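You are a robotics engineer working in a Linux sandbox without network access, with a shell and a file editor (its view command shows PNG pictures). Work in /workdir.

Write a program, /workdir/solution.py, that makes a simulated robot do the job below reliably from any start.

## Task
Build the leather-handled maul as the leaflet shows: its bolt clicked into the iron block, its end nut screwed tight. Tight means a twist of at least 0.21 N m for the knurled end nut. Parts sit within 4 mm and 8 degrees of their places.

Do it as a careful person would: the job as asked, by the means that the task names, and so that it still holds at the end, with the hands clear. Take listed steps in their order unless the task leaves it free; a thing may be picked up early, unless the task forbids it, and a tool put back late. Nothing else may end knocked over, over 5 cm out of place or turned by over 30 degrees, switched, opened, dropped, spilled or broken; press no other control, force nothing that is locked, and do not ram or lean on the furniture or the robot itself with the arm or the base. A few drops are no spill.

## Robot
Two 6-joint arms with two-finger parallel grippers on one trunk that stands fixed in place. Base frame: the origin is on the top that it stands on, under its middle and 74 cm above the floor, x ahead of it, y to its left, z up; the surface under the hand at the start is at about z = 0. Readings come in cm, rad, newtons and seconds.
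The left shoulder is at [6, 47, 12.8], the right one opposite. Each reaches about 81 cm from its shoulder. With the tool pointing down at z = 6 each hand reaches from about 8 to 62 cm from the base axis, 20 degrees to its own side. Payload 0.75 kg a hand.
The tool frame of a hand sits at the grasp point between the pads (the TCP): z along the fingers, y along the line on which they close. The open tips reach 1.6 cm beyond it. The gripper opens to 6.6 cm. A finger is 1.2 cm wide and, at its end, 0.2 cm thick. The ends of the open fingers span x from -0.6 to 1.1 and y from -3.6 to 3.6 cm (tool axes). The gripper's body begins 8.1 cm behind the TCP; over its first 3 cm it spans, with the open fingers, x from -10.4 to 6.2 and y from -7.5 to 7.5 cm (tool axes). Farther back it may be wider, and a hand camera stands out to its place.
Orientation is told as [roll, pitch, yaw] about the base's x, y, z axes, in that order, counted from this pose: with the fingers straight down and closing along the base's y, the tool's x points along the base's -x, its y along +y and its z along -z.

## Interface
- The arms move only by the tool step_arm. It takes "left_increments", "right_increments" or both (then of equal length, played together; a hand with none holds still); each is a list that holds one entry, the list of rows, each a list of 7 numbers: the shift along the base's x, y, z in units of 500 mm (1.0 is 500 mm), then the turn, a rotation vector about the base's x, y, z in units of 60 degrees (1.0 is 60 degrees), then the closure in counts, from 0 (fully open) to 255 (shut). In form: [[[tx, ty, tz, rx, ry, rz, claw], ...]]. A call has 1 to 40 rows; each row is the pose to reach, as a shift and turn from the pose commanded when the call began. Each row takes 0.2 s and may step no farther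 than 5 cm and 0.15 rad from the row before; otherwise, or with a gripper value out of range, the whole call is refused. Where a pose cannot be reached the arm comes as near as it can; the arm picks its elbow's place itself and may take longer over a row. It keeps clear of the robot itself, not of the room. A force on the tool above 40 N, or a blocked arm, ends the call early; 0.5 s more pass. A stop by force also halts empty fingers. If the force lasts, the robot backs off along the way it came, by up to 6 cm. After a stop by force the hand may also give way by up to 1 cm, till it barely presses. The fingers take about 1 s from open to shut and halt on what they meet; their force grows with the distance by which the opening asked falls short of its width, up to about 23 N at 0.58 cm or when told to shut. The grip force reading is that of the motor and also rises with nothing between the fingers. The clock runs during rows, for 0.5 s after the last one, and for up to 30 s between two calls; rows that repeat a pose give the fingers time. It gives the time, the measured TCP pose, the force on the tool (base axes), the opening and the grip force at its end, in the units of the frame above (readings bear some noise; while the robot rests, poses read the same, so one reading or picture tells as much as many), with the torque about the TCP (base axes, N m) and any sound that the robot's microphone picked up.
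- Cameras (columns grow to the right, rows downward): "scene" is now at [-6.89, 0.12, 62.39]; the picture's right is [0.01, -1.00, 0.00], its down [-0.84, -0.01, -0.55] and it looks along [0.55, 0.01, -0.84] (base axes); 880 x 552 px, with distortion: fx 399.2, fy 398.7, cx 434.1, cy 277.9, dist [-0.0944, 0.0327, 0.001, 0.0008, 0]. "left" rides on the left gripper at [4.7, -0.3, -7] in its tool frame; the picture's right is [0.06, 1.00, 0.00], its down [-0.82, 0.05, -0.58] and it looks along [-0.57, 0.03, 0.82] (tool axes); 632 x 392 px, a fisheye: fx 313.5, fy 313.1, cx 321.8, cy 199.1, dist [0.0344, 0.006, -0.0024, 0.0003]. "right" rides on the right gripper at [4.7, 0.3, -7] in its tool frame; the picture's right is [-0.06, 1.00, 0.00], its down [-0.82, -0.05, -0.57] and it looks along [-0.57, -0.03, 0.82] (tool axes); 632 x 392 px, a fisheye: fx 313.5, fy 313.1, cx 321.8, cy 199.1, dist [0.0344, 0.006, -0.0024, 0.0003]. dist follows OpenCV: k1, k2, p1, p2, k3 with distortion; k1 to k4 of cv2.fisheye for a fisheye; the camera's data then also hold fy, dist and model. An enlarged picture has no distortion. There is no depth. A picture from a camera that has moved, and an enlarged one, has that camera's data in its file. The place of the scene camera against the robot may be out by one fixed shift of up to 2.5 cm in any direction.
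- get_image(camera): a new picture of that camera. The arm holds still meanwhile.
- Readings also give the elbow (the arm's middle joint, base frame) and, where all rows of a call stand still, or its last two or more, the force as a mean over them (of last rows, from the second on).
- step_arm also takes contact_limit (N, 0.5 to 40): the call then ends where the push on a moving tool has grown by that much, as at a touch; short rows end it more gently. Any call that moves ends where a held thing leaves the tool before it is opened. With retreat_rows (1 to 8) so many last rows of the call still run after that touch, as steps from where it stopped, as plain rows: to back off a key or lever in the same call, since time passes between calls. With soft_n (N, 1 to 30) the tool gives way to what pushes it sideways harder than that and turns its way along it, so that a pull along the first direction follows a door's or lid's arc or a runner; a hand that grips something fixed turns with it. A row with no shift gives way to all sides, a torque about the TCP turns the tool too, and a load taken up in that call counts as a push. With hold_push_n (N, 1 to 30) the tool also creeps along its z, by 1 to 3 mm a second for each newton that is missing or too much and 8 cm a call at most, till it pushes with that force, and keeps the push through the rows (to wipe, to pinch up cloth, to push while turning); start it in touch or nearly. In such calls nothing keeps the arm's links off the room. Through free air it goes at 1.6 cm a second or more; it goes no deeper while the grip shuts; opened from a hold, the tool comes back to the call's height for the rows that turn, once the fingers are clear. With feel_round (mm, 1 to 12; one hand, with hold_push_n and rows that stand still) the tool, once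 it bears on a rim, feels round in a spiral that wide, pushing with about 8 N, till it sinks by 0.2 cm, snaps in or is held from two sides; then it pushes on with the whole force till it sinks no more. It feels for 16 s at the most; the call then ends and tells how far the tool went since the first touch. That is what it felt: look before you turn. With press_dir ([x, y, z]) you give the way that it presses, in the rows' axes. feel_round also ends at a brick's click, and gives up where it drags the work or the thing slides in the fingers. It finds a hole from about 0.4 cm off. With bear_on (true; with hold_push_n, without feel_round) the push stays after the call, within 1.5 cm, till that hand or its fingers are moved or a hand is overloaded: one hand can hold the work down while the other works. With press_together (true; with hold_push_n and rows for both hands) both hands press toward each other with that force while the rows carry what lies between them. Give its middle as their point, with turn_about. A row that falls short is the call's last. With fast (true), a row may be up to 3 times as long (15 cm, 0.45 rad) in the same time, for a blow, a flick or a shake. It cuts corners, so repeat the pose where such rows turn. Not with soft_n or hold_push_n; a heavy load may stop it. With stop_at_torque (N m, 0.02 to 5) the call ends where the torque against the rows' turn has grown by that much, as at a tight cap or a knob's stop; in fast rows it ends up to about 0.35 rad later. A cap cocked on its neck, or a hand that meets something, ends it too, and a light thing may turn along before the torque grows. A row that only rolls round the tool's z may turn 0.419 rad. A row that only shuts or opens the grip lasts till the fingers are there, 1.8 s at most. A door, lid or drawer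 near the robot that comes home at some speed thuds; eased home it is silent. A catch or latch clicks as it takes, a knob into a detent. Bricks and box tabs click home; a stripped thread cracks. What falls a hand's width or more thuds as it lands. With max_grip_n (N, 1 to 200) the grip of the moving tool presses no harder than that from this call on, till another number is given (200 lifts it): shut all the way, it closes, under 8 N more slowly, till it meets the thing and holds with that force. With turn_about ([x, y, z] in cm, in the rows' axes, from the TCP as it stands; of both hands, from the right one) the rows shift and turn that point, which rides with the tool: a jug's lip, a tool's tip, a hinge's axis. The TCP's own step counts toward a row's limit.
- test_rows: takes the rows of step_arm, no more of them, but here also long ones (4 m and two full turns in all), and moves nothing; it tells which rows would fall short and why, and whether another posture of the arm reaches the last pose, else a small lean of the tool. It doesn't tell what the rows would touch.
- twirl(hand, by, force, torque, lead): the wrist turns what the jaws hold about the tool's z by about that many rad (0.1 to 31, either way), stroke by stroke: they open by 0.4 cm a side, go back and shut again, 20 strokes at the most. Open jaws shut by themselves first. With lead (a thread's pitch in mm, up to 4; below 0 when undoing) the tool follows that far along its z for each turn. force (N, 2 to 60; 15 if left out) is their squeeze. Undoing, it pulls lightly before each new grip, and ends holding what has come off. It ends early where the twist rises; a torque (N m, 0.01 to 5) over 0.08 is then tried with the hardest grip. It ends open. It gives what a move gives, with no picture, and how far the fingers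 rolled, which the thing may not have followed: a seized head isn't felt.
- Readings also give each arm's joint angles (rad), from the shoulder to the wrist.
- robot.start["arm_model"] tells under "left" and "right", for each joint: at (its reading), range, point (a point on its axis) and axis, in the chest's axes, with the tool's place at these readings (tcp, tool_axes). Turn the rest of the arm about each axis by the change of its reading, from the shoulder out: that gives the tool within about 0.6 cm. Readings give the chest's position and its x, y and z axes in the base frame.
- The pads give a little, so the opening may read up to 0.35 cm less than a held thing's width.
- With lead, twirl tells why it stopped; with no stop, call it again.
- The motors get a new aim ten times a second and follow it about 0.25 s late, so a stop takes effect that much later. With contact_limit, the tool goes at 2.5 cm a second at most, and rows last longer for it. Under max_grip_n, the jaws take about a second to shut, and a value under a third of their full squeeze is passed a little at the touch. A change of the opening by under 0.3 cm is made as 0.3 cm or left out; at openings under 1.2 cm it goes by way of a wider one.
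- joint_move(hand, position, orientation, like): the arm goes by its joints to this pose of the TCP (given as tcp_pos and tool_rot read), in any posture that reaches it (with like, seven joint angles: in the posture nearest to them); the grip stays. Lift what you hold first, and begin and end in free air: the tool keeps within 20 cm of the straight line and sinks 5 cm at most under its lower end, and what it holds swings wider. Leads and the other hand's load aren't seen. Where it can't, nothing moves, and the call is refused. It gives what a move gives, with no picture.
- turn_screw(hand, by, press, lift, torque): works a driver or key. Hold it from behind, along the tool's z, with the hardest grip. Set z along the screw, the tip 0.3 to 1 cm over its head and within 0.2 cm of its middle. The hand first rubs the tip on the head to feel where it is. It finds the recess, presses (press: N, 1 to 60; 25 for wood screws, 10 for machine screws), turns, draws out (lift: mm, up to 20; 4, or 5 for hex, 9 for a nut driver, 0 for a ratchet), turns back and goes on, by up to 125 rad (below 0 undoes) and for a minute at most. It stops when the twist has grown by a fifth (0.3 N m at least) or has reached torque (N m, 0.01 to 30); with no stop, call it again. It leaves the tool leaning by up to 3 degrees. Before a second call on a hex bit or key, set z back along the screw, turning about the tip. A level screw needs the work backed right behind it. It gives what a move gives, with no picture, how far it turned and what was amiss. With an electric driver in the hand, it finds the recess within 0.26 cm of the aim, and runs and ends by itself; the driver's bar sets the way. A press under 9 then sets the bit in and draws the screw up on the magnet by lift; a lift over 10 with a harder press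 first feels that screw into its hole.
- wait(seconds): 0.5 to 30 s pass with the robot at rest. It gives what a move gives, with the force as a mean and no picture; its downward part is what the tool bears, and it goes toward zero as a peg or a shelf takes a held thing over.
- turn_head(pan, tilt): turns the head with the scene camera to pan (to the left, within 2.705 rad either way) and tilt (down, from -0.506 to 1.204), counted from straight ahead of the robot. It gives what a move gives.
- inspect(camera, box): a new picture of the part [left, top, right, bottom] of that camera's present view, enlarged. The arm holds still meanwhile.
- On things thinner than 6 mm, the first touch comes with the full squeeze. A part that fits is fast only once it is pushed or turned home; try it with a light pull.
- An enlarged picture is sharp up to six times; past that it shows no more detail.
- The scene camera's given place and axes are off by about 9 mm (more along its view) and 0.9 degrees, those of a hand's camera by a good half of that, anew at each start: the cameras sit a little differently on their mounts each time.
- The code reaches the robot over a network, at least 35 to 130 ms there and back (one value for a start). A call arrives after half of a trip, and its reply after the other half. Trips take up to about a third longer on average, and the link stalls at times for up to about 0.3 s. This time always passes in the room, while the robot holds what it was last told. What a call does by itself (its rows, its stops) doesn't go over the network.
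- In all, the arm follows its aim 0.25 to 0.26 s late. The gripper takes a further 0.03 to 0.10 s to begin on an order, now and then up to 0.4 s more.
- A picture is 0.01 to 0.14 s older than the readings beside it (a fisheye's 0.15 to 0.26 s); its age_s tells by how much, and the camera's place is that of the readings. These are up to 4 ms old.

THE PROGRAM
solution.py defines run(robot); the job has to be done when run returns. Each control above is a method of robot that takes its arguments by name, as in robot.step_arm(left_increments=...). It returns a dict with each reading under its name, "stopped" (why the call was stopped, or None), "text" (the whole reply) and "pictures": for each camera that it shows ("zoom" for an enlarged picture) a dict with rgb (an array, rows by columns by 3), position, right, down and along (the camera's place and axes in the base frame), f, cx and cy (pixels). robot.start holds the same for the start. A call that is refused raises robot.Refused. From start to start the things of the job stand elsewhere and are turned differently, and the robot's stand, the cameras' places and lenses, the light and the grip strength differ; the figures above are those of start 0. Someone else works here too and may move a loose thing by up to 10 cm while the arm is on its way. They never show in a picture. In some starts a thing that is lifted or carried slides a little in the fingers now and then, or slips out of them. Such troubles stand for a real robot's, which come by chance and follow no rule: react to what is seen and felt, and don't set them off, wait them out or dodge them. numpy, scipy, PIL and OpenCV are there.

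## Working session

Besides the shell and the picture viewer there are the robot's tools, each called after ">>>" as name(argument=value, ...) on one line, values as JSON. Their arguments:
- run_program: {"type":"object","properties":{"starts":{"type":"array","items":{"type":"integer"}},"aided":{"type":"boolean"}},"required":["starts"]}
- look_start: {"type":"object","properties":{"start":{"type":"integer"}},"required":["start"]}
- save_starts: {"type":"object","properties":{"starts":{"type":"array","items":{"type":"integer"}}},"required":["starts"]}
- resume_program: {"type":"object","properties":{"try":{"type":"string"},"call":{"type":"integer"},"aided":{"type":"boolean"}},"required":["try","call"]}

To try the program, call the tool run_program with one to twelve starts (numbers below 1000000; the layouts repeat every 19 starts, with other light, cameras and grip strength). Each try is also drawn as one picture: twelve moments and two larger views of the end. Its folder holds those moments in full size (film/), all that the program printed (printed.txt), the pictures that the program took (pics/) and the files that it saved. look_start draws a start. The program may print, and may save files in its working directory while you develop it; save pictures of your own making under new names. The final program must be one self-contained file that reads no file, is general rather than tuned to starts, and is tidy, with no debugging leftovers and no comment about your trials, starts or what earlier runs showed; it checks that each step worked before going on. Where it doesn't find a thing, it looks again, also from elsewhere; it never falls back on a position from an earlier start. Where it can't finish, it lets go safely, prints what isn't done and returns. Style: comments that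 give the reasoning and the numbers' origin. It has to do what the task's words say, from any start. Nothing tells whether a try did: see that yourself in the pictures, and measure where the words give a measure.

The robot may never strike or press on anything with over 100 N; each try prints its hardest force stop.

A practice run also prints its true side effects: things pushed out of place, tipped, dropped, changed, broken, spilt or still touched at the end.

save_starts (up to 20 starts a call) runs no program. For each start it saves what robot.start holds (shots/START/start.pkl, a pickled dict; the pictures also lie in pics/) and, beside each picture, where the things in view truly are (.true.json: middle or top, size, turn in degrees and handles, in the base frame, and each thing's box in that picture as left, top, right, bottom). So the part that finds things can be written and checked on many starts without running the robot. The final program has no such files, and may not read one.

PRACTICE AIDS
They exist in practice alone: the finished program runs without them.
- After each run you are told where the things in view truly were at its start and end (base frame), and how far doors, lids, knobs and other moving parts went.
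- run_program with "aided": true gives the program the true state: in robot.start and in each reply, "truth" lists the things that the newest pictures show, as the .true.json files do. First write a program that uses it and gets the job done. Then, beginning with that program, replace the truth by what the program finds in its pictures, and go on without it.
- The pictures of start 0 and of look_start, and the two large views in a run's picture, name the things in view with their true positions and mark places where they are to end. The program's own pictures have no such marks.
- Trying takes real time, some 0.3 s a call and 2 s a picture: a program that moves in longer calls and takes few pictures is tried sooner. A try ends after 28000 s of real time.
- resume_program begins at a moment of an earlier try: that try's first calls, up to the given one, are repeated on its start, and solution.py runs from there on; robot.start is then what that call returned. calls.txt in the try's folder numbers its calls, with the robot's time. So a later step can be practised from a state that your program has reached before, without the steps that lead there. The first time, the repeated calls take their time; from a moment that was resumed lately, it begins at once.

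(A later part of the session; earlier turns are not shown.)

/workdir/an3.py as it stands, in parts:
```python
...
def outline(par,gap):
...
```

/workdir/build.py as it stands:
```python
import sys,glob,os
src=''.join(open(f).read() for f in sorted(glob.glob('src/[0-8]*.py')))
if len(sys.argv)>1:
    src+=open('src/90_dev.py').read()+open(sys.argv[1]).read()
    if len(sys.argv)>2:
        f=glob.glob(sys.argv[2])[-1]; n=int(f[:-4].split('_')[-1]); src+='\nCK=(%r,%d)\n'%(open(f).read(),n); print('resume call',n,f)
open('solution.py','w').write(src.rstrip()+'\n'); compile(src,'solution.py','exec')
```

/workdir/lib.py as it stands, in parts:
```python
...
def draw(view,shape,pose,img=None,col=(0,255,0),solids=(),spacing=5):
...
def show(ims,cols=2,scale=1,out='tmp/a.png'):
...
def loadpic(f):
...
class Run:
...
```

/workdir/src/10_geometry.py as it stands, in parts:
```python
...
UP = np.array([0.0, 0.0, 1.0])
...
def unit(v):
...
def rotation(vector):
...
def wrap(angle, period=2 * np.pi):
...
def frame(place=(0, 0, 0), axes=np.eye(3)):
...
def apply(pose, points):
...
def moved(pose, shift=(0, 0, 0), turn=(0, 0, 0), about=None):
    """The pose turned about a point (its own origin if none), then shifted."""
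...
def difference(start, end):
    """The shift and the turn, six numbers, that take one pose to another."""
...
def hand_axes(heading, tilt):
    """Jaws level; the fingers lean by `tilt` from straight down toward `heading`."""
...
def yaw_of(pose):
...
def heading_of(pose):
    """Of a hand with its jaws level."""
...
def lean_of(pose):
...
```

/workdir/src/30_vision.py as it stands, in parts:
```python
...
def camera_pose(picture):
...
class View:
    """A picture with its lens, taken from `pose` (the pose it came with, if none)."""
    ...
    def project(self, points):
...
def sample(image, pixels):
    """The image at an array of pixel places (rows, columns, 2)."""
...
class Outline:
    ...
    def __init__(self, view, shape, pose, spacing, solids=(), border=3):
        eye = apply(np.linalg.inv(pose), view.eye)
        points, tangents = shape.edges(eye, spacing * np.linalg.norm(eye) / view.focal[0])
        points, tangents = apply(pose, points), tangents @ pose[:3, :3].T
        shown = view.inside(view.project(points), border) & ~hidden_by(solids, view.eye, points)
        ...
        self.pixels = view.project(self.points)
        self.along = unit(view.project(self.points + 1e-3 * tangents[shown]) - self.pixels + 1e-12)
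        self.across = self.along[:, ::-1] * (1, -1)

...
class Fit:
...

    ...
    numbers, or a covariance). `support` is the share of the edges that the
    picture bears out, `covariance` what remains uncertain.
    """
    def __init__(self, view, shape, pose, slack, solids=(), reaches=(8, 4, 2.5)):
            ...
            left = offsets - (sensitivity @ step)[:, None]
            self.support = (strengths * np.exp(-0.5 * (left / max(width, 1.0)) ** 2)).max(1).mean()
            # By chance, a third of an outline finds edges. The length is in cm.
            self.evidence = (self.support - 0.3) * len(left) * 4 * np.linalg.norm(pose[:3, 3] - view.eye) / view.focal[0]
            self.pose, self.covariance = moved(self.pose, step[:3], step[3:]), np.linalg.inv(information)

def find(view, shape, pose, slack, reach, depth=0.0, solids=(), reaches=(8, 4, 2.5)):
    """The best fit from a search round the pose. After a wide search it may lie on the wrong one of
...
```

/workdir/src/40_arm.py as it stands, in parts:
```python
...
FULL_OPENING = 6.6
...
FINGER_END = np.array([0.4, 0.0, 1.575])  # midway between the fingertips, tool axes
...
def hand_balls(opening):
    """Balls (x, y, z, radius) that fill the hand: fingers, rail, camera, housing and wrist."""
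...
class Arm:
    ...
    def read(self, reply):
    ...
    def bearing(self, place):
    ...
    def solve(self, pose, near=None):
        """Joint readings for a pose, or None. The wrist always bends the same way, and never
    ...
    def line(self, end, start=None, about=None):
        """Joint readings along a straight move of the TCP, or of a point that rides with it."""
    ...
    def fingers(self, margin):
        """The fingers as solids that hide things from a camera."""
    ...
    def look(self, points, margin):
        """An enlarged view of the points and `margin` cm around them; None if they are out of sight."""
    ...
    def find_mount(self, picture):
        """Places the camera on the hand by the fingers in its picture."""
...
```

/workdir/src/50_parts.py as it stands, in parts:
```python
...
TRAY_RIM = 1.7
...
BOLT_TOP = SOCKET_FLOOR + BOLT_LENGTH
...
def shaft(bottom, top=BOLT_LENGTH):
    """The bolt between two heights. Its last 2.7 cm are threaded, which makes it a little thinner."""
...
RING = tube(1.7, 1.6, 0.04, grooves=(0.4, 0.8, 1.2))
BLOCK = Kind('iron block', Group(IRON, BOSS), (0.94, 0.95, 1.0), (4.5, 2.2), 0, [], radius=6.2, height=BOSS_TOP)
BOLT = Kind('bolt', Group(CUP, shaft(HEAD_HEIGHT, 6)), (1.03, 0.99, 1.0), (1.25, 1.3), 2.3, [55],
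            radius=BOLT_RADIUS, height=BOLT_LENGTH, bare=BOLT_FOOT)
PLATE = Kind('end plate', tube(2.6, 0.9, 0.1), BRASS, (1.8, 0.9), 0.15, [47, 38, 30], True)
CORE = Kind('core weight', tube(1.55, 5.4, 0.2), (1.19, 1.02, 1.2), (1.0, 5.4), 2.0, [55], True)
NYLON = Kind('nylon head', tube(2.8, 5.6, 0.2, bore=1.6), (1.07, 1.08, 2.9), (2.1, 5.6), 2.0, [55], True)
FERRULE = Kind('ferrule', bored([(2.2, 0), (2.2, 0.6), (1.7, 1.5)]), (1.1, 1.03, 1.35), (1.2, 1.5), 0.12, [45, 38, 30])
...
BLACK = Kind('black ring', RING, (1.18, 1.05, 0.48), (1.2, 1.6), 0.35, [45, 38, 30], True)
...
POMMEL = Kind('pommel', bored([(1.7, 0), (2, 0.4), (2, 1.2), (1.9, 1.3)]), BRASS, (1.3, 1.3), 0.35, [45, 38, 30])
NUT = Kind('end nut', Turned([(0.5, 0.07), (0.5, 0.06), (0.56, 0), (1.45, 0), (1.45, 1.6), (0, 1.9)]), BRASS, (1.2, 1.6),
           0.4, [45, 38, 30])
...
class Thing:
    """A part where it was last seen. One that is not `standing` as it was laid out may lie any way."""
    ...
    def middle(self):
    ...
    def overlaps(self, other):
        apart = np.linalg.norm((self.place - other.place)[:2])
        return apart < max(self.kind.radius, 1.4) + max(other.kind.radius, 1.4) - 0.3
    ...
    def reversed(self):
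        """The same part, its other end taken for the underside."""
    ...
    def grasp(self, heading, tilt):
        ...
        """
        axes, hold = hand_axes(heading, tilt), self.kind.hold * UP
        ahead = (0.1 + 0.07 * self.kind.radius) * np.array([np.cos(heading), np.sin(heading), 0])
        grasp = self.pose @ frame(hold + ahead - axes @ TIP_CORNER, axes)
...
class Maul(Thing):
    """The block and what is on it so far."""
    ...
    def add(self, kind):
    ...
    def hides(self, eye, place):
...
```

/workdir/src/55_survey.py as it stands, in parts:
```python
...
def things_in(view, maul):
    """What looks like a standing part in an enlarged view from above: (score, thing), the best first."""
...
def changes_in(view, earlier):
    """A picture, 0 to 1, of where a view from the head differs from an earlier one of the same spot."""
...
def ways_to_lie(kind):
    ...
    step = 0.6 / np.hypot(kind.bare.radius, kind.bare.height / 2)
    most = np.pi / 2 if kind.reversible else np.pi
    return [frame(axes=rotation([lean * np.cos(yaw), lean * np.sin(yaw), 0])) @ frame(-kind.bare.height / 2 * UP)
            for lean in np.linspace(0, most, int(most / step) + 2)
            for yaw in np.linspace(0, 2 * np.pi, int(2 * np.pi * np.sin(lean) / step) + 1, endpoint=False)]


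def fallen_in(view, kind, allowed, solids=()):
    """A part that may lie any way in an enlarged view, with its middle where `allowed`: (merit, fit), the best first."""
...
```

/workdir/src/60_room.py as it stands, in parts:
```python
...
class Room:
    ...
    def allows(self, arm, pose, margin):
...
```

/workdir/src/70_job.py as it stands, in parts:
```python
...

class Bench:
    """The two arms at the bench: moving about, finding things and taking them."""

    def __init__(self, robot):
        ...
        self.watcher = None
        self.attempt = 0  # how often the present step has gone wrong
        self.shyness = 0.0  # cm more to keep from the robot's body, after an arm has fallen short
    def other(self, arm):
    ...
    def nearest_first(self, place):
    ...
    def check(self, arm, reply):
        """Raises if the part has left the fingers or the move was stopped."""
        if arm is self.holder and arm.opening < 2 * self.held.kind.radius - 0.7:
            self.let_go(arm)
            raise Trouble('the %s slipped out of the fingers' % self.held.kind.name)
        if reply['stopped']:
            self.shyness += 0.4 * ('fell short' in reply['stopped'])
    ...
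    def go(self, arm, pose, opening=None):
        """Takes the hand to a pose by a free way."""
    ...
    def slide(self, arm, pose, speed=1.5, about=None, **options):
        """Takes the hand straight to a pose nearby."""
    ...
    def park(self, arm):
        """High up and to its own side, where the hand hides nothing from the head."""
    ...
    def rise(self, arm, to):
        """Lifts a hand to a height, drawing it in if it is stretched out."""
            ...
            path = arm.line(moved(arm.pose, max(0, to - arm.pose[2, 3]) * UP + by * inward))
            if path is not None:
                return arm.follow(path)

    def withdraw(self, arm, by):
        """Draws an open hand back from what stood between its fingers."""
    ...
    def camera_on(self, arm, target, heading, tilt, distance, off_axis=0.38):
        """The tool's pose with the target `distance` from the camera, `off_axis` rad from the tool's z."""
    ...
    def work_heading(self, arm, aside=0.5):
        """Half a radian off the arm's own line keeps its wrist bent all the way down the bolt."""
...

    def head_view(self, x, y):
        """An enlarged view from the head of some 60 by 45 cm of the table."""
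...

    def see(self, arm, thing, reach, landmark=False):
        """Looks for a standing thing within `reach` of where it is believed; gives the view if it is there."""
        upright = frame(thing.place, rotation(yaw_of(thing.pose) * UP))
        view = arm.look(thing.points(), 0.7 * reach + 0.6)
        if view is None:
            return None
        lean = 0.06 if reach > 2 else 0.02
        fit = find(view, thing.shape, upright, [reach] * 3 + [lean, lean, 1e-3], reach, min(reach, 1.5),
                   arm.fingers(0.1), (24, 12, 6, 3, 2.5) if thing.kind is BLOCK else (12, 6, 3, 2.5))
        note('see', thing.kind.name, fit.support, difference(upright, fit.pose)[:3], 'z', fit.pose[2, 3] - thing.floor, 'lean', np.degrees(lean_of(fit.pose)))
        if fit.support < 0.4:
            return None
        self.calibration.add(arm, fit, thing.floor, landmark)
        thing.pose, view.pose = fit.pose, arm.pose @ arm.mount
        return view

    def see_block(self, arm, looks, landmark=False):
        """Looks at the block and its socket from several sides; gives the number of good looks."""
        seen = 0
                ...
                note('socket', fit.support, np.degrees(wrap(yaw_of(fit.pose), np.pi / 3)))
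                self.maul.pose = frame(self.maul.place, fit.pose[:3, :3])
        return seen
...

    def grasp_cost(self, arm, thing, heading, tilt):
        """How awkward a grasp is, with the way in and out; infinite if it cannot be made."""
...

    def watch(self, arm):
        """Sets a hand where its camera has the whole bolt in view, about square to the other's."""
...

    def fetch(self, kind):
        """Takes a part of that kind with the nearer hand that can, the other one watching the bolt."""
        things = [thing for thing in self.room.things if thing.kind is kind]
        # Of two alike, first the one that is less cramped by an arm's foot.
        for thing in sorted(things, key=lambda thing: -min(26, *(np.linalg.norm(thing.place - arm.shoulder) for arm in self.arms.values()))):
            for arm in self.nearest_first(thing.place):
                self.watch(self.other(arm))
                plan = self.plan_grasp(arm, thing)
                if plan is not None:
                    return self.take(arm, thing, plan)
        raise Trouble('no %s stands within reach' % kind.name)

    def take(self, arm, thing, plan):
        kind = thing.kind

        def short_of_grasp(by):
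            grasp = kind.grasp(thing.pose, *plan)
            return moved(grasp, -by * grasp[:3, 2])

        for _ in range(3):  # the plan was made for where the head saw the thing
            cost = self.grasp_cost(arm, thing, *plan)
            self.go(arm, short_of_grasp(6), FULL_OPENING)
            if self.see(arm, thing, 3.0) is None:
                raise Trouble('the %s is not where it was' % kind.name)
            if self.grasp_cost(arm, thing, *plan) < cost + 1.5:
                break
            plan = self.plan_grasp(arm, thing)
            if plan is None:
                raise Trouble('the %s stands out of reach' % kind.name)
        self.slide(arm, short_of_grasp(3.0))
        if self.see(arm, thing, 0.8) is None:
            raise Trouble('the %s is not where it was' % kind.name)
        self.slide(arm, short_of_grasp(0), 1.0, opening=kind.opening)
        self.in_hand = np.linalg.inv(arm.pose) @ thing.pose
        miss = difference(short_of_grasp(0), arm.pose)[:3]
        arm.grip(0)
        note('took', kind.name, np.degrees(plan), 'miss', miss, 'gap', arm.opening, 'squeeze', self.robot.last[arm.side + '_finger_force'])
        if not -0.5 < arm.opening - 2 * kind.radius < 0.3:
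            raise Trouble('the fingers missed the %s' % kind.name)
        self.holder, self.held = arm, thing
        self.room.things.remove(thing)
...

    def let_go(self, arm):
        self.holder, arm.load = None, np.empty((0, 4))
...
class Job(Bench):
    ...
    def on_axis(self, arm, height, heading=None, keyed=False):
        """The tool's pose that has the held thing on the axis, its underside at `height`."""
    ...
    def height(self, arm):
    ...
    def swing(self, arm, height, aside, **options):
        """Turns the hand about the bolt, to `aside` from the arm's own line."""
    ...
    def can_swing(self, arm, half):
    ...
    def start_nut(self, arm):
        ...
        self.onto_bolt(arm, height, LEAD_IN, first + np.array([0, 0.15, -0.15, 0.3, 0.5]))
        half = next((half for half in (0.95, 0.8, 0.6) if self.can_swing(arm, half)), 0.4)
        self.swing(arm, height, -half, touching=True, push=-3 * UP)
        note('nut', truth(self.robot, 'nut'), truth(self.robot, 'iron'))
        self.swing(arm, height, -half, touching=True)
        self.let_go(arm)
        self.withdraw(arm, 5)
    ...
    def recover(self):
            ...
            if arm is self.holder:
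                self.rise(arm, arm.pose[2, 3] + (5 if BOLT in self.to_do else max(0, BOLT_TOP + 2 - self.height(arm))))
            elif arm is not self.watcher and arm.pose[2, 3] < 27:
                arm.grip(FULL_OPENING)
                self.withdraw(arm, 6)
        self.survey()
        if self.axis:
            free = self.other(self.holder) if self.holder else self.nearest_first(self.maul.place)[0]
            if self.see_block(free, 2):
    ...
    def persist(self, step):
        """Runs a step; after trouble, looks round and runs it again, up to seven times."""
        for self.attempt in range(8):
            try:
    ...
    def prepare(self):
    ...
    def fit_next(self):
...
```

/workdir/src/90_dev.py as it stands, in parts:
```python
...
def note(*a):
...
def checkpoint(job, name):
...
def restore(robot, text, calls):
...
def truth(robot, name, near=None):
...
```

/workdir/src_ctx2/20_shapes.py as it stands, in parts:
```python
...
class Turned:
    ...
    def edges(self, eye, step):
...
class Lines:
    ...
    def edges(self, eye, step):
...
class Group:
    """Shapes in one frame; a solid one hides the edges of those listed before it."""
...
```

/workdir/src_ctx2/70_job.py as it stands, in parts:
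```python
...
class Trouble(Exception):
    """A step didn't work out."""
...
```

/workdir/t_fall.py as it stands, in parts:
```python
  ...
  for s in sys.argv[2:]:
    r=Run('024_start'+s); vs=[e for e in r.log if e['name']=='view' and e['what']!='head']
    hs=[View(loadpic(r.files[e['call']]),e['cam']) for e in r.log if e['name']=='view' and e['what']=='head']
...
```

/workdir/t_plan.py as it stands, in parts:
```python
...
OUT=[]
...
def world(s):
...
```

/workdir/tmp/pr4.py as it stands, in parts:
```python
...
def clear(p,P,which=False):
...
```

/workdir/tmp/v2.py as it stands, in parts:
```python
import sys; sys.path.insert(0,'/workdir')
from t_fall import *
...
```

```bash
cd /workdir && cat > tmp/v3.py <<'EOF'
import sys; sys.path.insert(0,'/workdir')
from t_fall import *
ims=[]
for s,ks in (('40',(FERRULE,BOLT,NUT)),('44',(BLACK,BOLT,NYLON))):
    r=Run('024_start'+s)
    v=[View(loadpic(r.files[e['call']]),e['cam']) for e in r.log if e['name']=='view' and e['what']=='head'][0]
    f=[View(loadpic(r.files[e['call']])) for e in r.log if e['name']=='inspect' and e['kw']['camera']=='scene' and e['call']<60][0]
    ch=changes_in(v,f); im=v.rgb.copy()
    for k,c in zip(ks,((0,255,0),(255,0,0),(0,255,255))):
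        found=fallen_in(v,k,lambda p:sample(ch,v.project(p)[None,None])[0,0]>.5)
        draw(v,Group(k.bare,shaft(7)) if k is BOLT else k.bare,found[0][1].pose,im,c,spacing=3)
    ims+=[im,cv2.cvtColor((ch*255).astype(np.uint8),cv2.COLOR_GRAY2RGB)]
show(ims,2,.85)
EOF
python3 tmp/v3.py
```

```text
(no output)
```

View /workdir/tmp/a.png

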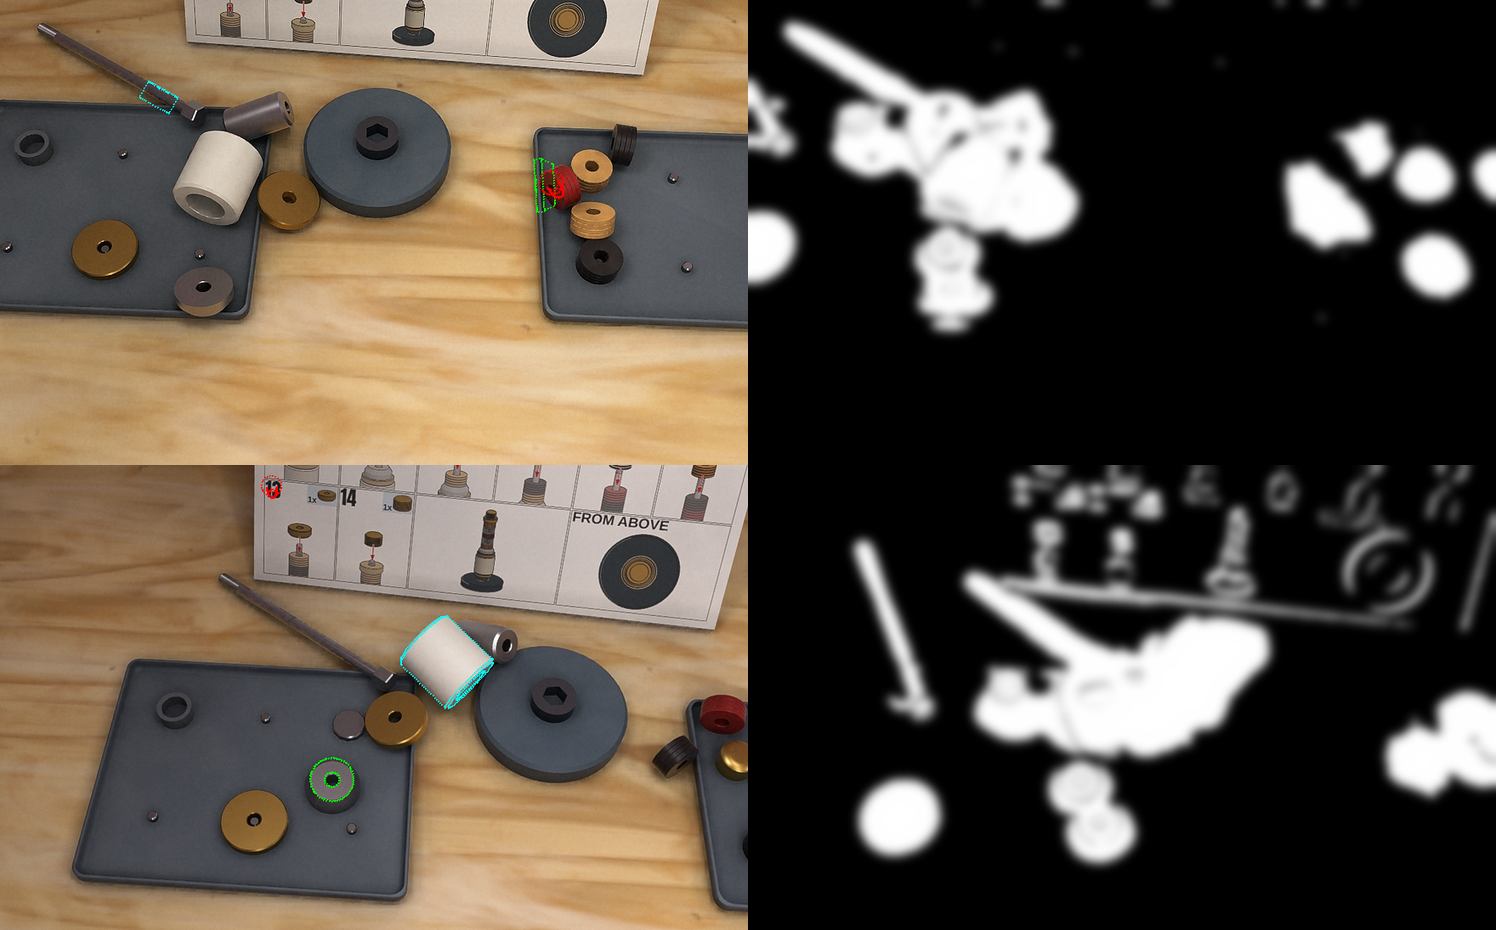

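```bash
cd /workdir && python3 - <<'EOF'
def sub(f,a,b,n=1):
    s=open(f).read(); assert s.count(a)>=1,(f,a); open(f,'w').write(s.replace(a,b) if n==0 else s.replace(a,b,n))
def between(f,a,b,new):
    s=open(f).read(); i=s.index(a); j=s.index(b,i); open(f,'w').write(s[:i]+new+s[j:])
P='src/50_parts.py'; J='src/70_job.py'; R='src/60_room.py'; S='src/55_survey.py'; V='src/30_vision.py'
sub(V,'''        points, tangents = shape.edges(eye, spacing * np.linalg.norm(eye) / view.focal[0])
''','''        pixel = np.linalg.norm(eye) / view.focal[0]
        points, tangents = shape.edges(eye, spacing * pixel)
''')
sub(V,'''        self.along = unit(view.project(self.points + 1e-3 * tangents[shown]) - self.pixels + 1e-12)
''','''        along = (view.project(self.points + 1e-3 * tangents[shown]) - self.pixels) / 1e-3
        self.lengths = np.linalg.norm(along, axis=1) * spacing * pixel ** 2  # cm across the sight
        self.along = unit(along + 1e-9)
''')
between(V,"            self.support = (strengths","            self.pose, self.covariance = moved(",'''            borne_out = (strengths * np.exp(-0.5 * (left / max(width, 1.0)) ** 2)).max(1)
            self.support, self.evidence = borne_out.mean(), (borne_out - 0.3) @ outline.lengths
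''')
sub(V,'''    picture bears out, `covariance` what remains uncertain.''','''    picture bears out, `evidence` their length beyond the third that may be
    chance, and `covariance` what remains uncertain.''')
between(S,"    most = np.pi / 2 if",'def fallen_in','''    most = np.pi / 2 if kind.reversible else np.pi
    leans = np.radians([0, 80, 92, 104]) if kind is BOLT else np.linspace(0, most, int(most / step) + 2)
    return [frame(axes=rotation([lean * np.cos(yaw), lean * np.sin(yaw), 0])) @ frame(-kind.bare.height / 2 * UP)
            for lean in leans for yaw in np.linspace(0, 2 * np.pi, int(2 * np.pi * np.sin(lean) / step) + 1, endpoint=False)]


''')
# ---- job
sub(J,'''        self.attempt = 0  # how''','''        self.first_views = {}  # the head's, by the spot that they show
        self.lost = {}  # for each kind of which a part has fallen or gone, where that last was
        self.blanks = []  # each kind and place at which a hand has looked in vain
        self.attempt = 0  # how''')
sub(J,'''            self.let_go(arm)
            raise Trouble('the %s slipped out''','''            self.let_go(arm)
            self.lost[self.held.kind] = apply(arm.pose, FINGER_END)
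            raise Trouble('the %s slipped out''')
between(J,'    def head_view(self','    def see(self','''    def head_view(self, spot):
        """An enlarged view from the head of some 60 by 45 cm of the table."""
        wide = View(self.robot.start['pictures']['scene'])
        sight = (*spot, 0) - wide.eye
        self.robot.turn_head(pan=float(np.arctan2(sight[1], sight[0])),
                             tilt=float(min(1.2, np.arctan2(-sight[2], np.hypot(sight[0], sight[1])))))
        half = np.minimum(wide.focal * (0.42, 0.263), wide.centre - 20)
        box = [int(v) for v in (*(wide.centre - half), *(wide.centre + half))]
        picture = self.robot.inspect(camera='scene', box=box)['pictures']['zoom']
        return View(picture, moved(camera_pose(picture), self.head_error))

    def open_to(self, view, place):
        """Whether a place is within reach, and not one where the view shows the maul."""
        return np.hypot(*place[:2]) < 62 and place[0] < 52 and not (self.maul and self.maul.hides(view.eye, place))

    def choose(self, found, wanted):
        """Of things that may be there, each with its score, the likeliest that make up the wanted kinds."""
        def doubt(entry):
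            return -entry[0] + 0.15 * sum(kind is entry[1].kind and np.linalg.norm((place - entry[1].middle)[:2]) < 3
                                          for kind, place in self.blanks)

        best = []
        for score, thing in sorted(found, key=doubt):
            if (sum(other.kind is thing.kind for _, other in best) < wanted.count(thing.kind)
                    and not any(thing.overlaps(other) for _, other in best)):
                best.append((-doubt((score, thing)), thing))
        return best

    def look_for_lost(self, kind, view, earlier, known):
        """Where a part may have fallen: where the view has changed, and best near where it was lost."""
        changes = changes_in(view, earlier)

        def allowed(place):
            return (sample(changes, view.project(place)[None, None])[0, 0] > 0.5 and self.open_to(view, place)
                    and all(np.linalg.norm((place - thing.middle)[:2]) > thing.kind.radius for thing in known))

        found = []
        for _, fit in fallen_in(view, kind, allowed):
            thing = Thing(kind, fit.pose, False)
            if len(found) < 3 and not any(thing.overlaps(other) for _, other in found):
                found.append((fit.support - 0.04 * len(found) - 0.003 * np.linalg.norm((thing.middle - self.lost[kind])[:2]), thing))
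        note('lost', kind.name, [(round(float(s), 2), t.middle.round(1).tolist(), round(np.degrees(lean_of(t.pose)))) for s, t in found])
        return found

    def survey(self):
        """Finds the block and the parts that are still to go on, with the head."""
        for arm in self.arms.values():
            self.park(arm)
        fresh = {} if self.first_views else {spot: self.head_view(spot) for spot in HEAD_SPOTS}
        self.first_views.update(fresh)
        wanted = [BLOCK] + self.to_do[self.holder is not None:]
        found = []
        for spot in HEAD_SPOTS:
            view = fresh.get(spot) or self.head_view(spot)
            found += [(score, thing) for score, thing in things_in(view, self.maul)
                      if thing.kind is BLOCK or self.open_to(view, thing.place)]
            for kind in [kind for kind in self.lost if kind in wanted]:
                known = [thing for score, thing in self.choose(found, wanted) if score > 0.62 and thing.kind not in (kind, BLOCK)]
                found += self.look_for_lost(kind, view, self.first_views[spot], known)
            if sum(score > 0.6 or thing.kind is BLOCK for score, thing in self.choose(found, wanted)) == len(wanted):
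                break
        # Failing all else, a part may be where it last was, or behind the maul: a hand will look there.
        guesses = [(0.45, thing.kind, thing.middle) for thing in self.room.things if thing is not self.maul]
        for kind, place in self.lost.items():
            behind = self.maul.place + 9 * unit((self.maul.place - view.eye) * (1, 1, 0))
            guesses += [(0.45, kind, place), (0.4, kind, behind)]
        found += [(score, Thing(kind, frame(place * (1, 1, 0)), False)) for score, kind, place in guesses]
        best = self.choose(found, wanted)
        note('survey', [(t.kind.name[:5], round(float(s), 2), t.place.round(1).tolist()) + ('lying',) * (not t.standing) for s, t in best])
        block = next((thing for _, thing in best if thing.kind is BLOCK), self.maul)
        if block is None:
            raise Trouble('the iron block is not to be seen')
        self.maul = self.maul or Maul(block.pose)
        if np.linalg.norm(block.place - self.maul.place) > 2.5:  # the head is good to 2 cm; within that, the hands know better
            self.maul.pose = block.pose
        self.room.things = [self.maul, *(thing for _, thing in best if thing.kind is not BLOCK)]

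    def examine(self, thing):
        """Looks from above, if need be from three sides, for a part that may lie any way; gives it as found, or None."""
        arm, found, looks = self.nearest_first(thing.place)[0], [], 0
        self.park(self.other(arm))
        for aside, tilt in np.roll([(0, 0), (1, 0.3), (-1, 0.3), (0, 0.45), (2.2, 0.2), (-2.2, 0.2), (0.5, 0.7), (-0.5, 0.7)], -self.attempt // 3, 0):
            pose = self.camera_on(arm, thing.middle, arm.bearing(thing.place) + aside, tilt, 21, 0.5)
            if looks < 3 and not (found and found[0][1].support > 0.55) and self.room.allows(arm, pose, 2.5):
                self.go(arm, pose, FULL_OPENING)
                looks += 1
                found += fallen_in(arm.look([thing.middle], 7.5), thing.kind,
                                   lambda place: np.linalg.norm((place - thing.middle)[:2]) < 5, arm.fingers(0.1))
                found.sort(key=lambda entry: -entry[0])
                note('examine', thing.kind.name, [(round(float(m), 1), round(float(f.support), 2), f.pose[:3, 3].round(1).tolist(), round(np.degrees(lean_of(f.pose)))) for m, f in found[:1]], truth(self.robot, thing.kind.name.split()[0 if thing.kind.shape is RING else -1] + (' l' if thing.kind.shape is RING else '')))
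        return Thing(thing.kind, found[0][1].pose, False) if found and found[0][1].support > 0.42 else None

''')
between(J,'    def see(self','    def see_block','''    def see(self, arm, thing, reach, landmark=False):
        """Looks for a thing within `reach` of where it is believed; gives the view if it is there."""
        view = arm.look(thing.points(), 0.7 * reach + 0.6)
        if view is None:
            return None
        lean = 0.06 if reach > 2 else 0.02
        fit = find(view, thing.shape, thing.pose, [reach] * 3 + [lean, lean, 1e-3 if thing.standing else lean], reach,
                   min(reach, 1.5), arm.fingers(0.1), (24, 12, 6, 3, 2.5) if thing.kind is BLOCK else (12, 6, 3, 2.5))
        note('see', thing.kind.name, fit.support, difference(thing.pose, fit.pose)[:3], 'z', fit.pose[2, 3] - thing.floor, 'lean', np.degrees(lean_of(fit.pose)))
        if fit.support < 0.4:
            return None
        if thing.standing:
            self.calibration.add(arm, fit, thing.floor, landmark)
            fit.pose[:3, :3] = thing.pose[:3, :3]
        thing.pose, view.pose = fit.pose, arm.pose @ arm.mount
        return view

''')
sub(J,"self.maul.pose = frame(self.maul.place, fit.pose[:3, :3])","self.maul.pose = frame(self.maul.place, rotation(yaw_of(fit.pose) * UP))")
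between(J,'    def grasp_cost','    def watch(self','''    def awkwardness(self, arm, grasp, thing):
        """Of a pose with the fingers round a thing, with the way in and out; infinite if it cannot be taken."""
        joints = arm.solve(grasp)
        paths = [None] if joints is None else [arm.line(moved(grasp, shift), joints) for shift in (-6 * grasp[:3, 2], 7 * UP)]
        if any(path is None for path in paths):
            return np.inf
        path = np.vstack(paths)
        gaps = self.room.gaps(arm, path, thing.kind.opening, [thing], floor=-10).min(0)
        room, own = min(gaps[0] + 1.3, *gaps[1:-1]), gaps[-1] - self.shyness
        if room < 0.4 or gaps[0] < 0.15 or own < 0.8:
            return np.inf
        slack = np.minimum(path - arm.limits[0], arm.limits[1] - path).min()
        return (2 * max(0, 2 - room) + 2.5 * max(0, 2.8 - own) + 5 * max(0, 0.6 - path[:, 4].min()) + 4 * max(0, 0.2 - slack)
                + 0.5 * abs(wrap(heading_of(grasp) - self.work_heading(arm))) + 0.3 * np.abs(path[:, 3]).max())

    def plan_grasp(self, arm, thing):
        """The heading and lean with which the arm takes a thing most easily; None if it cannot.

        A part that has fallen is taken so that it can go straight on the bolt,
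        the hand leaning more there; one that is upside down has to be turned over first.
        """
        kind, plans = thing.kind, []
        tilts = list(zip(kind.tilts, (0, 2, 4)))
        if not thing.standing:
            tilts += zip(np.radians([55, 62, 70, 78, 105, 120, 135, 150]), (1, 1.5, 2.5, 4, 20, 21, 22, 23))
        for end_up in [thing] + [thing.reversed()] * (kind.reversible and not thing.standing):
            for tilt, penalty in tilts:
                for heading in np.radians(np.arange(0, 360, 4)):
                    grasp = end_up.grasp(heading, tilt)
                    if grasp[2, 2] < -0.5 and abs(grasp[2, 1]) < 0.4:  # the fingers point down, and the jaws are about level
                        plans.append((penalty + 8 * abs(grasp[2, 1]) + self.awkwardness(arm, grasp, thing), heading, tilt, end_up.pose))
        cost, heading, tilt, thing.pose = min(plans, key=lambda plan: plan[0], default=(np.inf, 0, 0, thing.pose))
        note('plan', arm.side, thing.kind.name, cost, np.degrees(wrap(heading - arm.bearing(thing.place))), np.degrees(tilt))
        return (heading, tilt) if cost < np.inf else None

''')
between(J,'    def fetch(self','    def let_go','''    def fetch(self, kind):
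        """Takes a part of that kind with the nearer hand that can, the other one watching the bolt."""
        def room_for(thing):
            return min(26, *(np.linalg.norm(thing.place - arm.shoulder) for arm in self.arms.values()))

        # Of two alike, first one that has fallen, else the one that is less cramped by an arm's foot.
        things = sorted((thing for thing in self.room.things if thing.kind is kind),
                        key=lambda thing: (thing.standing, -room_for(thing)))
        for thing in things:
            if self.attempt or not thing.standing:
                index, place, thing = self.room.things.index(thing), thing.middle, self.examine(thing)
                if thing is None:
                    self.blanks.append((kind, place))
                    self.lost.setdefault(kind, place)
                    raise Trouble('the %s is not where it seemed to be' % kind.name)
                self.room.things[index] = thing
            for arm in self.nearest_first(thing.place):
                self.watch(self.other(arm))
                plan = self.plan_grasp(arm, thing)
                if plan is not None:
                    return self.take(arm, thing, plan)
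        self.lost.setdefault(kind, self.maul.place)
        raise Trouble('no %s can be reached' % kind.name)

    def take(self, arm, thing, plan):
        kind = thing.kind

        def short_of_grasp(by):
            grasp = thing.grasp(*plan)
            return moved(grasp, -by * grasp[:3, 2])

        for _ in range(3):  # the plan was made for where the head saw the thing
            cost = self.awkwardness(arm, thing.grasp(*plan), thing)
            self.go(arm, short_of_grasp(6), FULL_OPENING)
            if self.see(arm, thing, 3.0 if thing.standing else 1.0) is None:
                raise Trouble('the %s is not where it was' % kind.name)
            if self.awkwardness(arm, thing.grasp(*plan), thing) < cost + 1.5:
                break
            plan = self.plan_grasp(arm, thing)
            if plan is None:
                raise Trouble('the %s is out of reach' % kind.name)
        self.slide(arm, short_of_grasp(3.0))
        if self.see(arm, thing, 0.8) is None:
            raise Trouble('the %s is not where it was' % kind.name)
        self.slide(arm, short_of_grasp(0), 1.0, opening=kind.opening)
        self.in_hand = np.linalg.inv(arm.pose) @ thing.pose
        miss = difference(short_of_grasp(0), arm.pose)[:3]
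        arm.grip(0)
        note('took', kind.name, np.degrees(plan), 'miss', miss, 'gap', arm.opening, 'squeeze', self.robot.last[arm.side + '_finger_force'])
        if not -0.5 < arm.opening - 2 * kind.radius < 0.3:
            raise Trouble('the fingers missed the %s' % kind.name)
        self.holder, self.held = arm, thing
        self.room.things.remove(thing)
        self.lost.pop(kind, None)
        heights = np.arange(kind.radius / 2, kind.height, max(kind.radius, 1.5))
        arm.load = np.c_[apply(self.in_hand, np.outer(heights, UP)), np.full(len(heights), kind.radius)]
        self.slide(arm, moved(arm.pose, 7 * UP), 1.0)
        if plan[1] > np.pi / 2:
            self.put_back(arm)
            raise Trouble('the %s lay upside down' % kind.name)

    def put_back(self, arm):
        """Lets the held part down where it was taken from, as upright and as low as the hand can bring it."""
        thing, plans = self.held, []
        corners = apply(self.in_hand, thing.kind.bare.corners())
        ground = apply(thing.pose, thing.kind.bare.corners())[:, 2].min()
        for tilt in np.radians([30, 38, 45, 55, 65, 75, 85, 95]):
            for heading in np.radians(np.arange(0, 360, 15)):
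                pose = frame(axes=hand_axes(heading, tilt))
                pose[:2, 3] = (thing.middle - apply(pose, corners.mean(0)))[:2]
                pose[2, 3] = ground + 0.1 - apply(pose, corners)[:, 2].min()
                hand = hand_balls(thing.kind.opening)
                drop = max(0, (np.where(hand[:, 3], TRAY_RIM + 0.3, ground + 0.1) + hand[:, 3] - apply(pose, hand[:, :3])[:, 2]).max())
                pose, lean = moved(pose, drop * UP), lean_of(pose @ self.in_hand)
                # A flat part falls back on its underside from up to about 1 rad.
                plans.append((5 * lean + 40 * max(0, lean - 0.9) + drop + self.awkwardness(arm, pose, thing), pose))
        cost, pose = min(plans, key=lambda plan: plan[0])
        note('put back', cost, pose[:3, 3], np.degrees(lean_of(pose @ self.in_hand)))
        if cost == np.inf:
            raise Trouble('there is no room to put the %s down' % thing.kind.name)
        self.go(arm, moved(pose, 7 * UP))
        self.slide(arm, pose, 1.0, touching=True)
        self.let_go(arm)
        self.lost[thing.kind] = thing.middle
        self.slide(arm, moved(arm.pose, -6 * pose[:3, 2]))

''')
sub(J,'''

class Bench:''','''
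# What the head looks at: first where the arms work best, then the rest of what they reach.
HEAD_SPOTS = (31, 0), (28, -27), (28, 27), (6, -24), (6, 24), (17, 0), (42, -24), (42, 24), (26, -46), (26, 46)


class Bench:''')
sub(J,'''                self.withdraw(arm, 6)
        self.survey()''','''                self.withdraw(arm, 6)
        if self.holder and self.attempt % 4 == 0 and self.held.kind is not BOLT:  # a new hold may do better
            self.put_back(self.holder)
        self.survey()''')
sub(J,'''                self.rise(arm, arm.pose[2, 3] + (5 if BOLT in self.to_do else max(0, BOLT_TOP + 2 - self.height(arm))))''',
'''                self.rise(arm, arm.pose[2, 3] + (5 if BOLT in self.to_do else max(0, BOLT_TOP + 2 - self.height(arm))))''')
sub(J,'''            if path is not None:
                return arm.follow(path)

    def withdraw''','''            if path is not None:
                return self.check(arm, arm.follow(path))

    def withdraw''')
sub(P,"apart = np.linalg.norm((self.place - other.place)[:2])","apart = np.linalg.norm((self.middle - other.middle)[:2])")
EOF
cat > t_plan2.py <<'EOF'
from t_plan import *
# a fallen part of each kind near its place: is there a grasp, and can it be put on?
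s=int(sys.argv[1]); rng=np.random.default_rng(s)
job=world(s)
for a in job.arms.values(): job.rise(a,28)
job.prepare()
job.examine=lambda t:t
while job.to_do:
    k=job.to_do[0]; th=[t for t in job.room.things if t.kind is k][0]
    lean=np.radians({BOLT:92,CORE:90,NYLON:90,PLATE:18,FERRULE:170,POMMEL:18,NUT:90}.get(k,90)); yaw=rng.uniform(0,6.28)
    pose=frame(th.place+rng.normal(0,1,3),rotation([lean*np.cos(yaw),lean*np.sin(yaw),0]))@frame(-k.bare.height/2*UP)
    pose[2,3]+=.4-apply(pose,k.bare.corners())[:,2].min()
    job.room.things[job.room.things.index(th)]=Thing(k,pose,False)
    OUT.clear(); t0=time.time()
    import lib
    def n2(*a):
        if a[0] in('plan','put back'): OUT.append(' '.join(str(np.round(x,1)) if not isinstance(x,str) else x[:5] for x in a[1:]))
    lib.note=n2
    try: job.fit_next()
    except Trouble as e:
        OUT.append('TROUBLE '+str(e))
        if job.holder: job.let_go(job.holder)
        job.room.things=[t for t in job.room.things if t.standing]
        job.maul.add(k)
        for a in job.arms.values(): job.rise(a,30)
    print(s,k.name[:7],' | '.join(OUT),'%.0fs'%(time.time()-t0),flush=True)
    job.to_do,job.threading=job.to_do[1:],None
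EOF
(python3 t_plan2.py 0 > tmp/p1.txt 2>&1;python3 t_plan2.py 3 >> tmp/p1.txt 2>&1 ) & python3 t_plan2.py 4; python3 t_plan2.py 2; wait; cat tmp/p1.txt
```

```text
4 bolt left bolt 3.9 -74.9 70.0 | TROUBLE the left arm does not reach the bolt 1s
4 end pla left end p 3.4 -147.8 47.0 5s
4 core we left core  8.0 -74.6 62.0 2s
4 nylon h left nylon 4.6 177.6 70.0 4s
4 end pla left end p 0.9 -42.2 47.0 6s
4 ferrule left ferru 23.6 -127.2 135.0 | 10.5 [18.1 10.9  7.6] 50.0 | TROUBLE the ferrule lay upside down 3s
4 tan rin right tan r 3.8 45.9 55.0 3s
4 black r right black 2.6 -27.1 70.0 3s
4 red rin right red r 3.7 -149.7 62.0 3s
4 black r right black 4.2 44.5 55.0 3s
4 tan rin right tan r 2.5 154.0 55.0 3s
4 pommel right pomme 2.7 -92.6 45.0 3s
4 end nut right end n 9.9 163.1 78.0 | TROUBLE the right arm cannot reach 1s
2 bolt left bolt 0.4 38.2 55.0 1s
2 end pla left end p 2.2 158.9 47.0 5s
2 core we left core  3.3 -148.2 55.0 3s
2 nylon h left nylon 1.3 114.7 55.0 3s
2 end pla left end p 1.0 -48.4 47.0 6s
2 ferrule left ferru 22.8 94.0 135.0 | 10.5 [23.9 15.3  7.6] 50.0 | TROUBLE the ferrule lay upside down 4s
2 tan rin right tan r 3.9 108.7 62.0 2s
2 black r right black 2.0 -112.2 55.0 3s
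2 red rin right red r 2.5 118.3 55.0 3s
2 black r right black 1.7 69.9 55.0 3s
2 tan rin right tan r 1.3 -97.6 55.0 3s
2 pommel right pomme 3.8 176.4 45.0 3s
2 end nut right end n 2.1 -76.9 55.0 2s
0 bolt left bolt 4.2 174.9 55.0 1s
0 end pla left end p 1.3 -118.1 47.0 5s
0 core we left core  2.1 152.2 55.0 2s
0 nylon h left nylon 1.4 -94.8 55.0 3s
0 end pla left end p 1.2 -88.7 47.0 6s
0 ferrule left ferru 22.9 -10.7 135.0 | 10.5 [25.6 13.7  7.6] 50.0 | TROUBLE the ferrule lay upside down 3s
0 tan rin right tan r 2.2 87.3 55.0 3s
0 black r right black 3.2 102.1 55.0 3s
0 red rin right red r 2.4 -177.7 55.0 3s
0 black r right black 1.7 54.0 55.0 3s
0 tan rin right tan r 2.0 68.6 55.0 3s
0 pommel right pomme 1.5 31.0 45.0 4s
0 end nut right end n 2.0 -83.5 55.0 2s
3 bolt left bolt 3.8 -35.6 70.0 | TROUBLE the left arm does not reach the bolt 1s
3 end pla left end p 6.5 126.7 47.0 6s
3 core we left core  5.3 -147.0 55.0 2s
3 nylon h left nylon 1.3 123.8 55.0 2s
3 end pla left end p 1.6 83.1 47.0 5s
3 ferrule left ferru 22.8 -13.3 135.0 | 10.5 [15.2 20.6  7.6] 50.0 | TROUBLE the ferrule lay upside down 4s
3 tan rin right tan r 4.3 -114.9 78.0 2s
3 black r right black 1.7 -171.3 55.0 3s
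3 red rin right red r 1.6 -123.6 55.0 3s
3 black r right black 3.0 135.2 55.0 3s
3 tan rin right tan r 2.0 -38.0 55.0 3s
3 pommel right pomme 1.4 94.2 45.0 4s
3 end nut right end n 1.6 5.5 55.0 2s
```

```bash
cd /workdir && python3 - <<'EOF'
def sub(f,a,b,n=1):
    s=open(f).read(); assert s.count(a)>=1,(f,a); open(f,'w').write(s.replace(a,b) if n==0 else s.replace(a,b,n))
P='src/50_parts.py'; J='src/70_job.py'
sub(J,'''        half = next((half for half in (0.95, 0.8, 0.6) if self.can_swing(arm, half)), 0.4)
        self.swing(arm, height, -half, touching=True, push=-3 * UP)
        note('nut', truth(self.robot, 'nut'), truth(self.robot, 'iron'))
        self.swing(arm, height, -half, touching=True)
''','''        start = wrap(heading_of(arm.pose) - bearing)
        end = next((aside for aside in np.arange(-0.95, start, 0.15)
                    if arm.line(self.on_axis(arm, height, bearing + aside - 0.1), about=self.maul.place) is not None), start)
        self.swing(arm, height, end, touching=True, push=-3 * UP)
        note('nut', start, end, truth(self.robot, 'nut'), truth(self.robot, 'iron'))
        self.swing(arm, height, end, touching=True)
''')
sub(P,'''        axes, hold = hand_axes(heading, tilt), self.kind.hold * UP
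''','''        # A lying bolt is taken nearer to its middle, or its weight would swing it round.
        axes, hold = hand_axes(heading, tilt), (self.kind.hold + 2.2 * (self.kind is BOLT and lean_of(self.pose) > 1)) * UP
''')
EOF
cat > xe.py <<'EOF'
def experiment(robot):
    job = restore(robot, *CK) if 'CK' in globals() else Job(robot)
    rng = np.random.default_rng(int(abs(robot.start['left_tcp_pos'][0]) * 1000) + SEED)
    take = Bench.take; done = set()
    def dropping(self, arm, thing, plan):
        take(self, arm, thing, plan)
        kind = thing.kind; key = len(self.to_do)
        note('LIFTED', truth(robot, kind.name.split()[-1]) if kind is BOLT else '')
        if kind is BOLT and key in done: robot.get_image(camera='scene'); note('LIFTED', truth(robot, 'bolt'))
        if key in done: return
        done.add(key)
        if rng.random() > CHANCE.get(kind.name, CHANCE['*']): return
        if rng.random() < FORCED or kind is BOLT:
            for _ in range(200):
                place = thing.place + rng.normal(0, 2, 3); place[2] = rng.uniform(8, 12)
                pose = frame(place, hand_axes(arm.bearing(place) + rng.uniform(-1, 1), rng.uniform(0.3, 1.2)) @ rotation(rng.uniform(-3, 3) * UP))
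                lean = lean_of(pose @ self.in_hand)
                if not (0.2 < lean < 0.5 if kind is BOLT else lean > (1.9 if kind in (FERRULE, POMMEL) else 1.2)): continue
                if self.room.allows(arm, pose, 1.5): self.go(arm, pose); break
        self.let_go(arm); robot.wait(seconds=2)
        self.lost[kind] = apply(arm.pose, FINGER_END)
        raise Trouble('DROPPED %s' % kind.name)
    Bench.take = dropping
    if not job.axis:
        for arm in job.arms.values():
            arm.find_mount(robot.start['pictures'][arm.side]); job.rise(arm, 28)
        job.persist(job.prepare); checkpoint(job, 'cal')
    while len(job.to_do) > UNTIL:
        job.persist(job.fit_next)
        job.to_do, job.threading = job.to_do[1:], None
        checkpoint(job, 'left%02d' % len(job.to_do))
    for arm in job.arms.values(): job.park(arm)
SEED = 0
CHANCE = {'*': 1.0}
FORCED = 0.6
UNTIL = 12
EOF
sed -i 's/        for self.attempt in range(8):/        for self.attempt in range(8):/' src/70_job.py; python3 t_plan2.py 4 | sed -n '1p;13p'; python3 build.py xe.py
```

```text
4 bolt left bolt 5.4 -74.9 78.0 | TROUBLE the left arm does not reach the bolt 1s
4 end nut right end n 9.9 163.1 78.0 1s
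```

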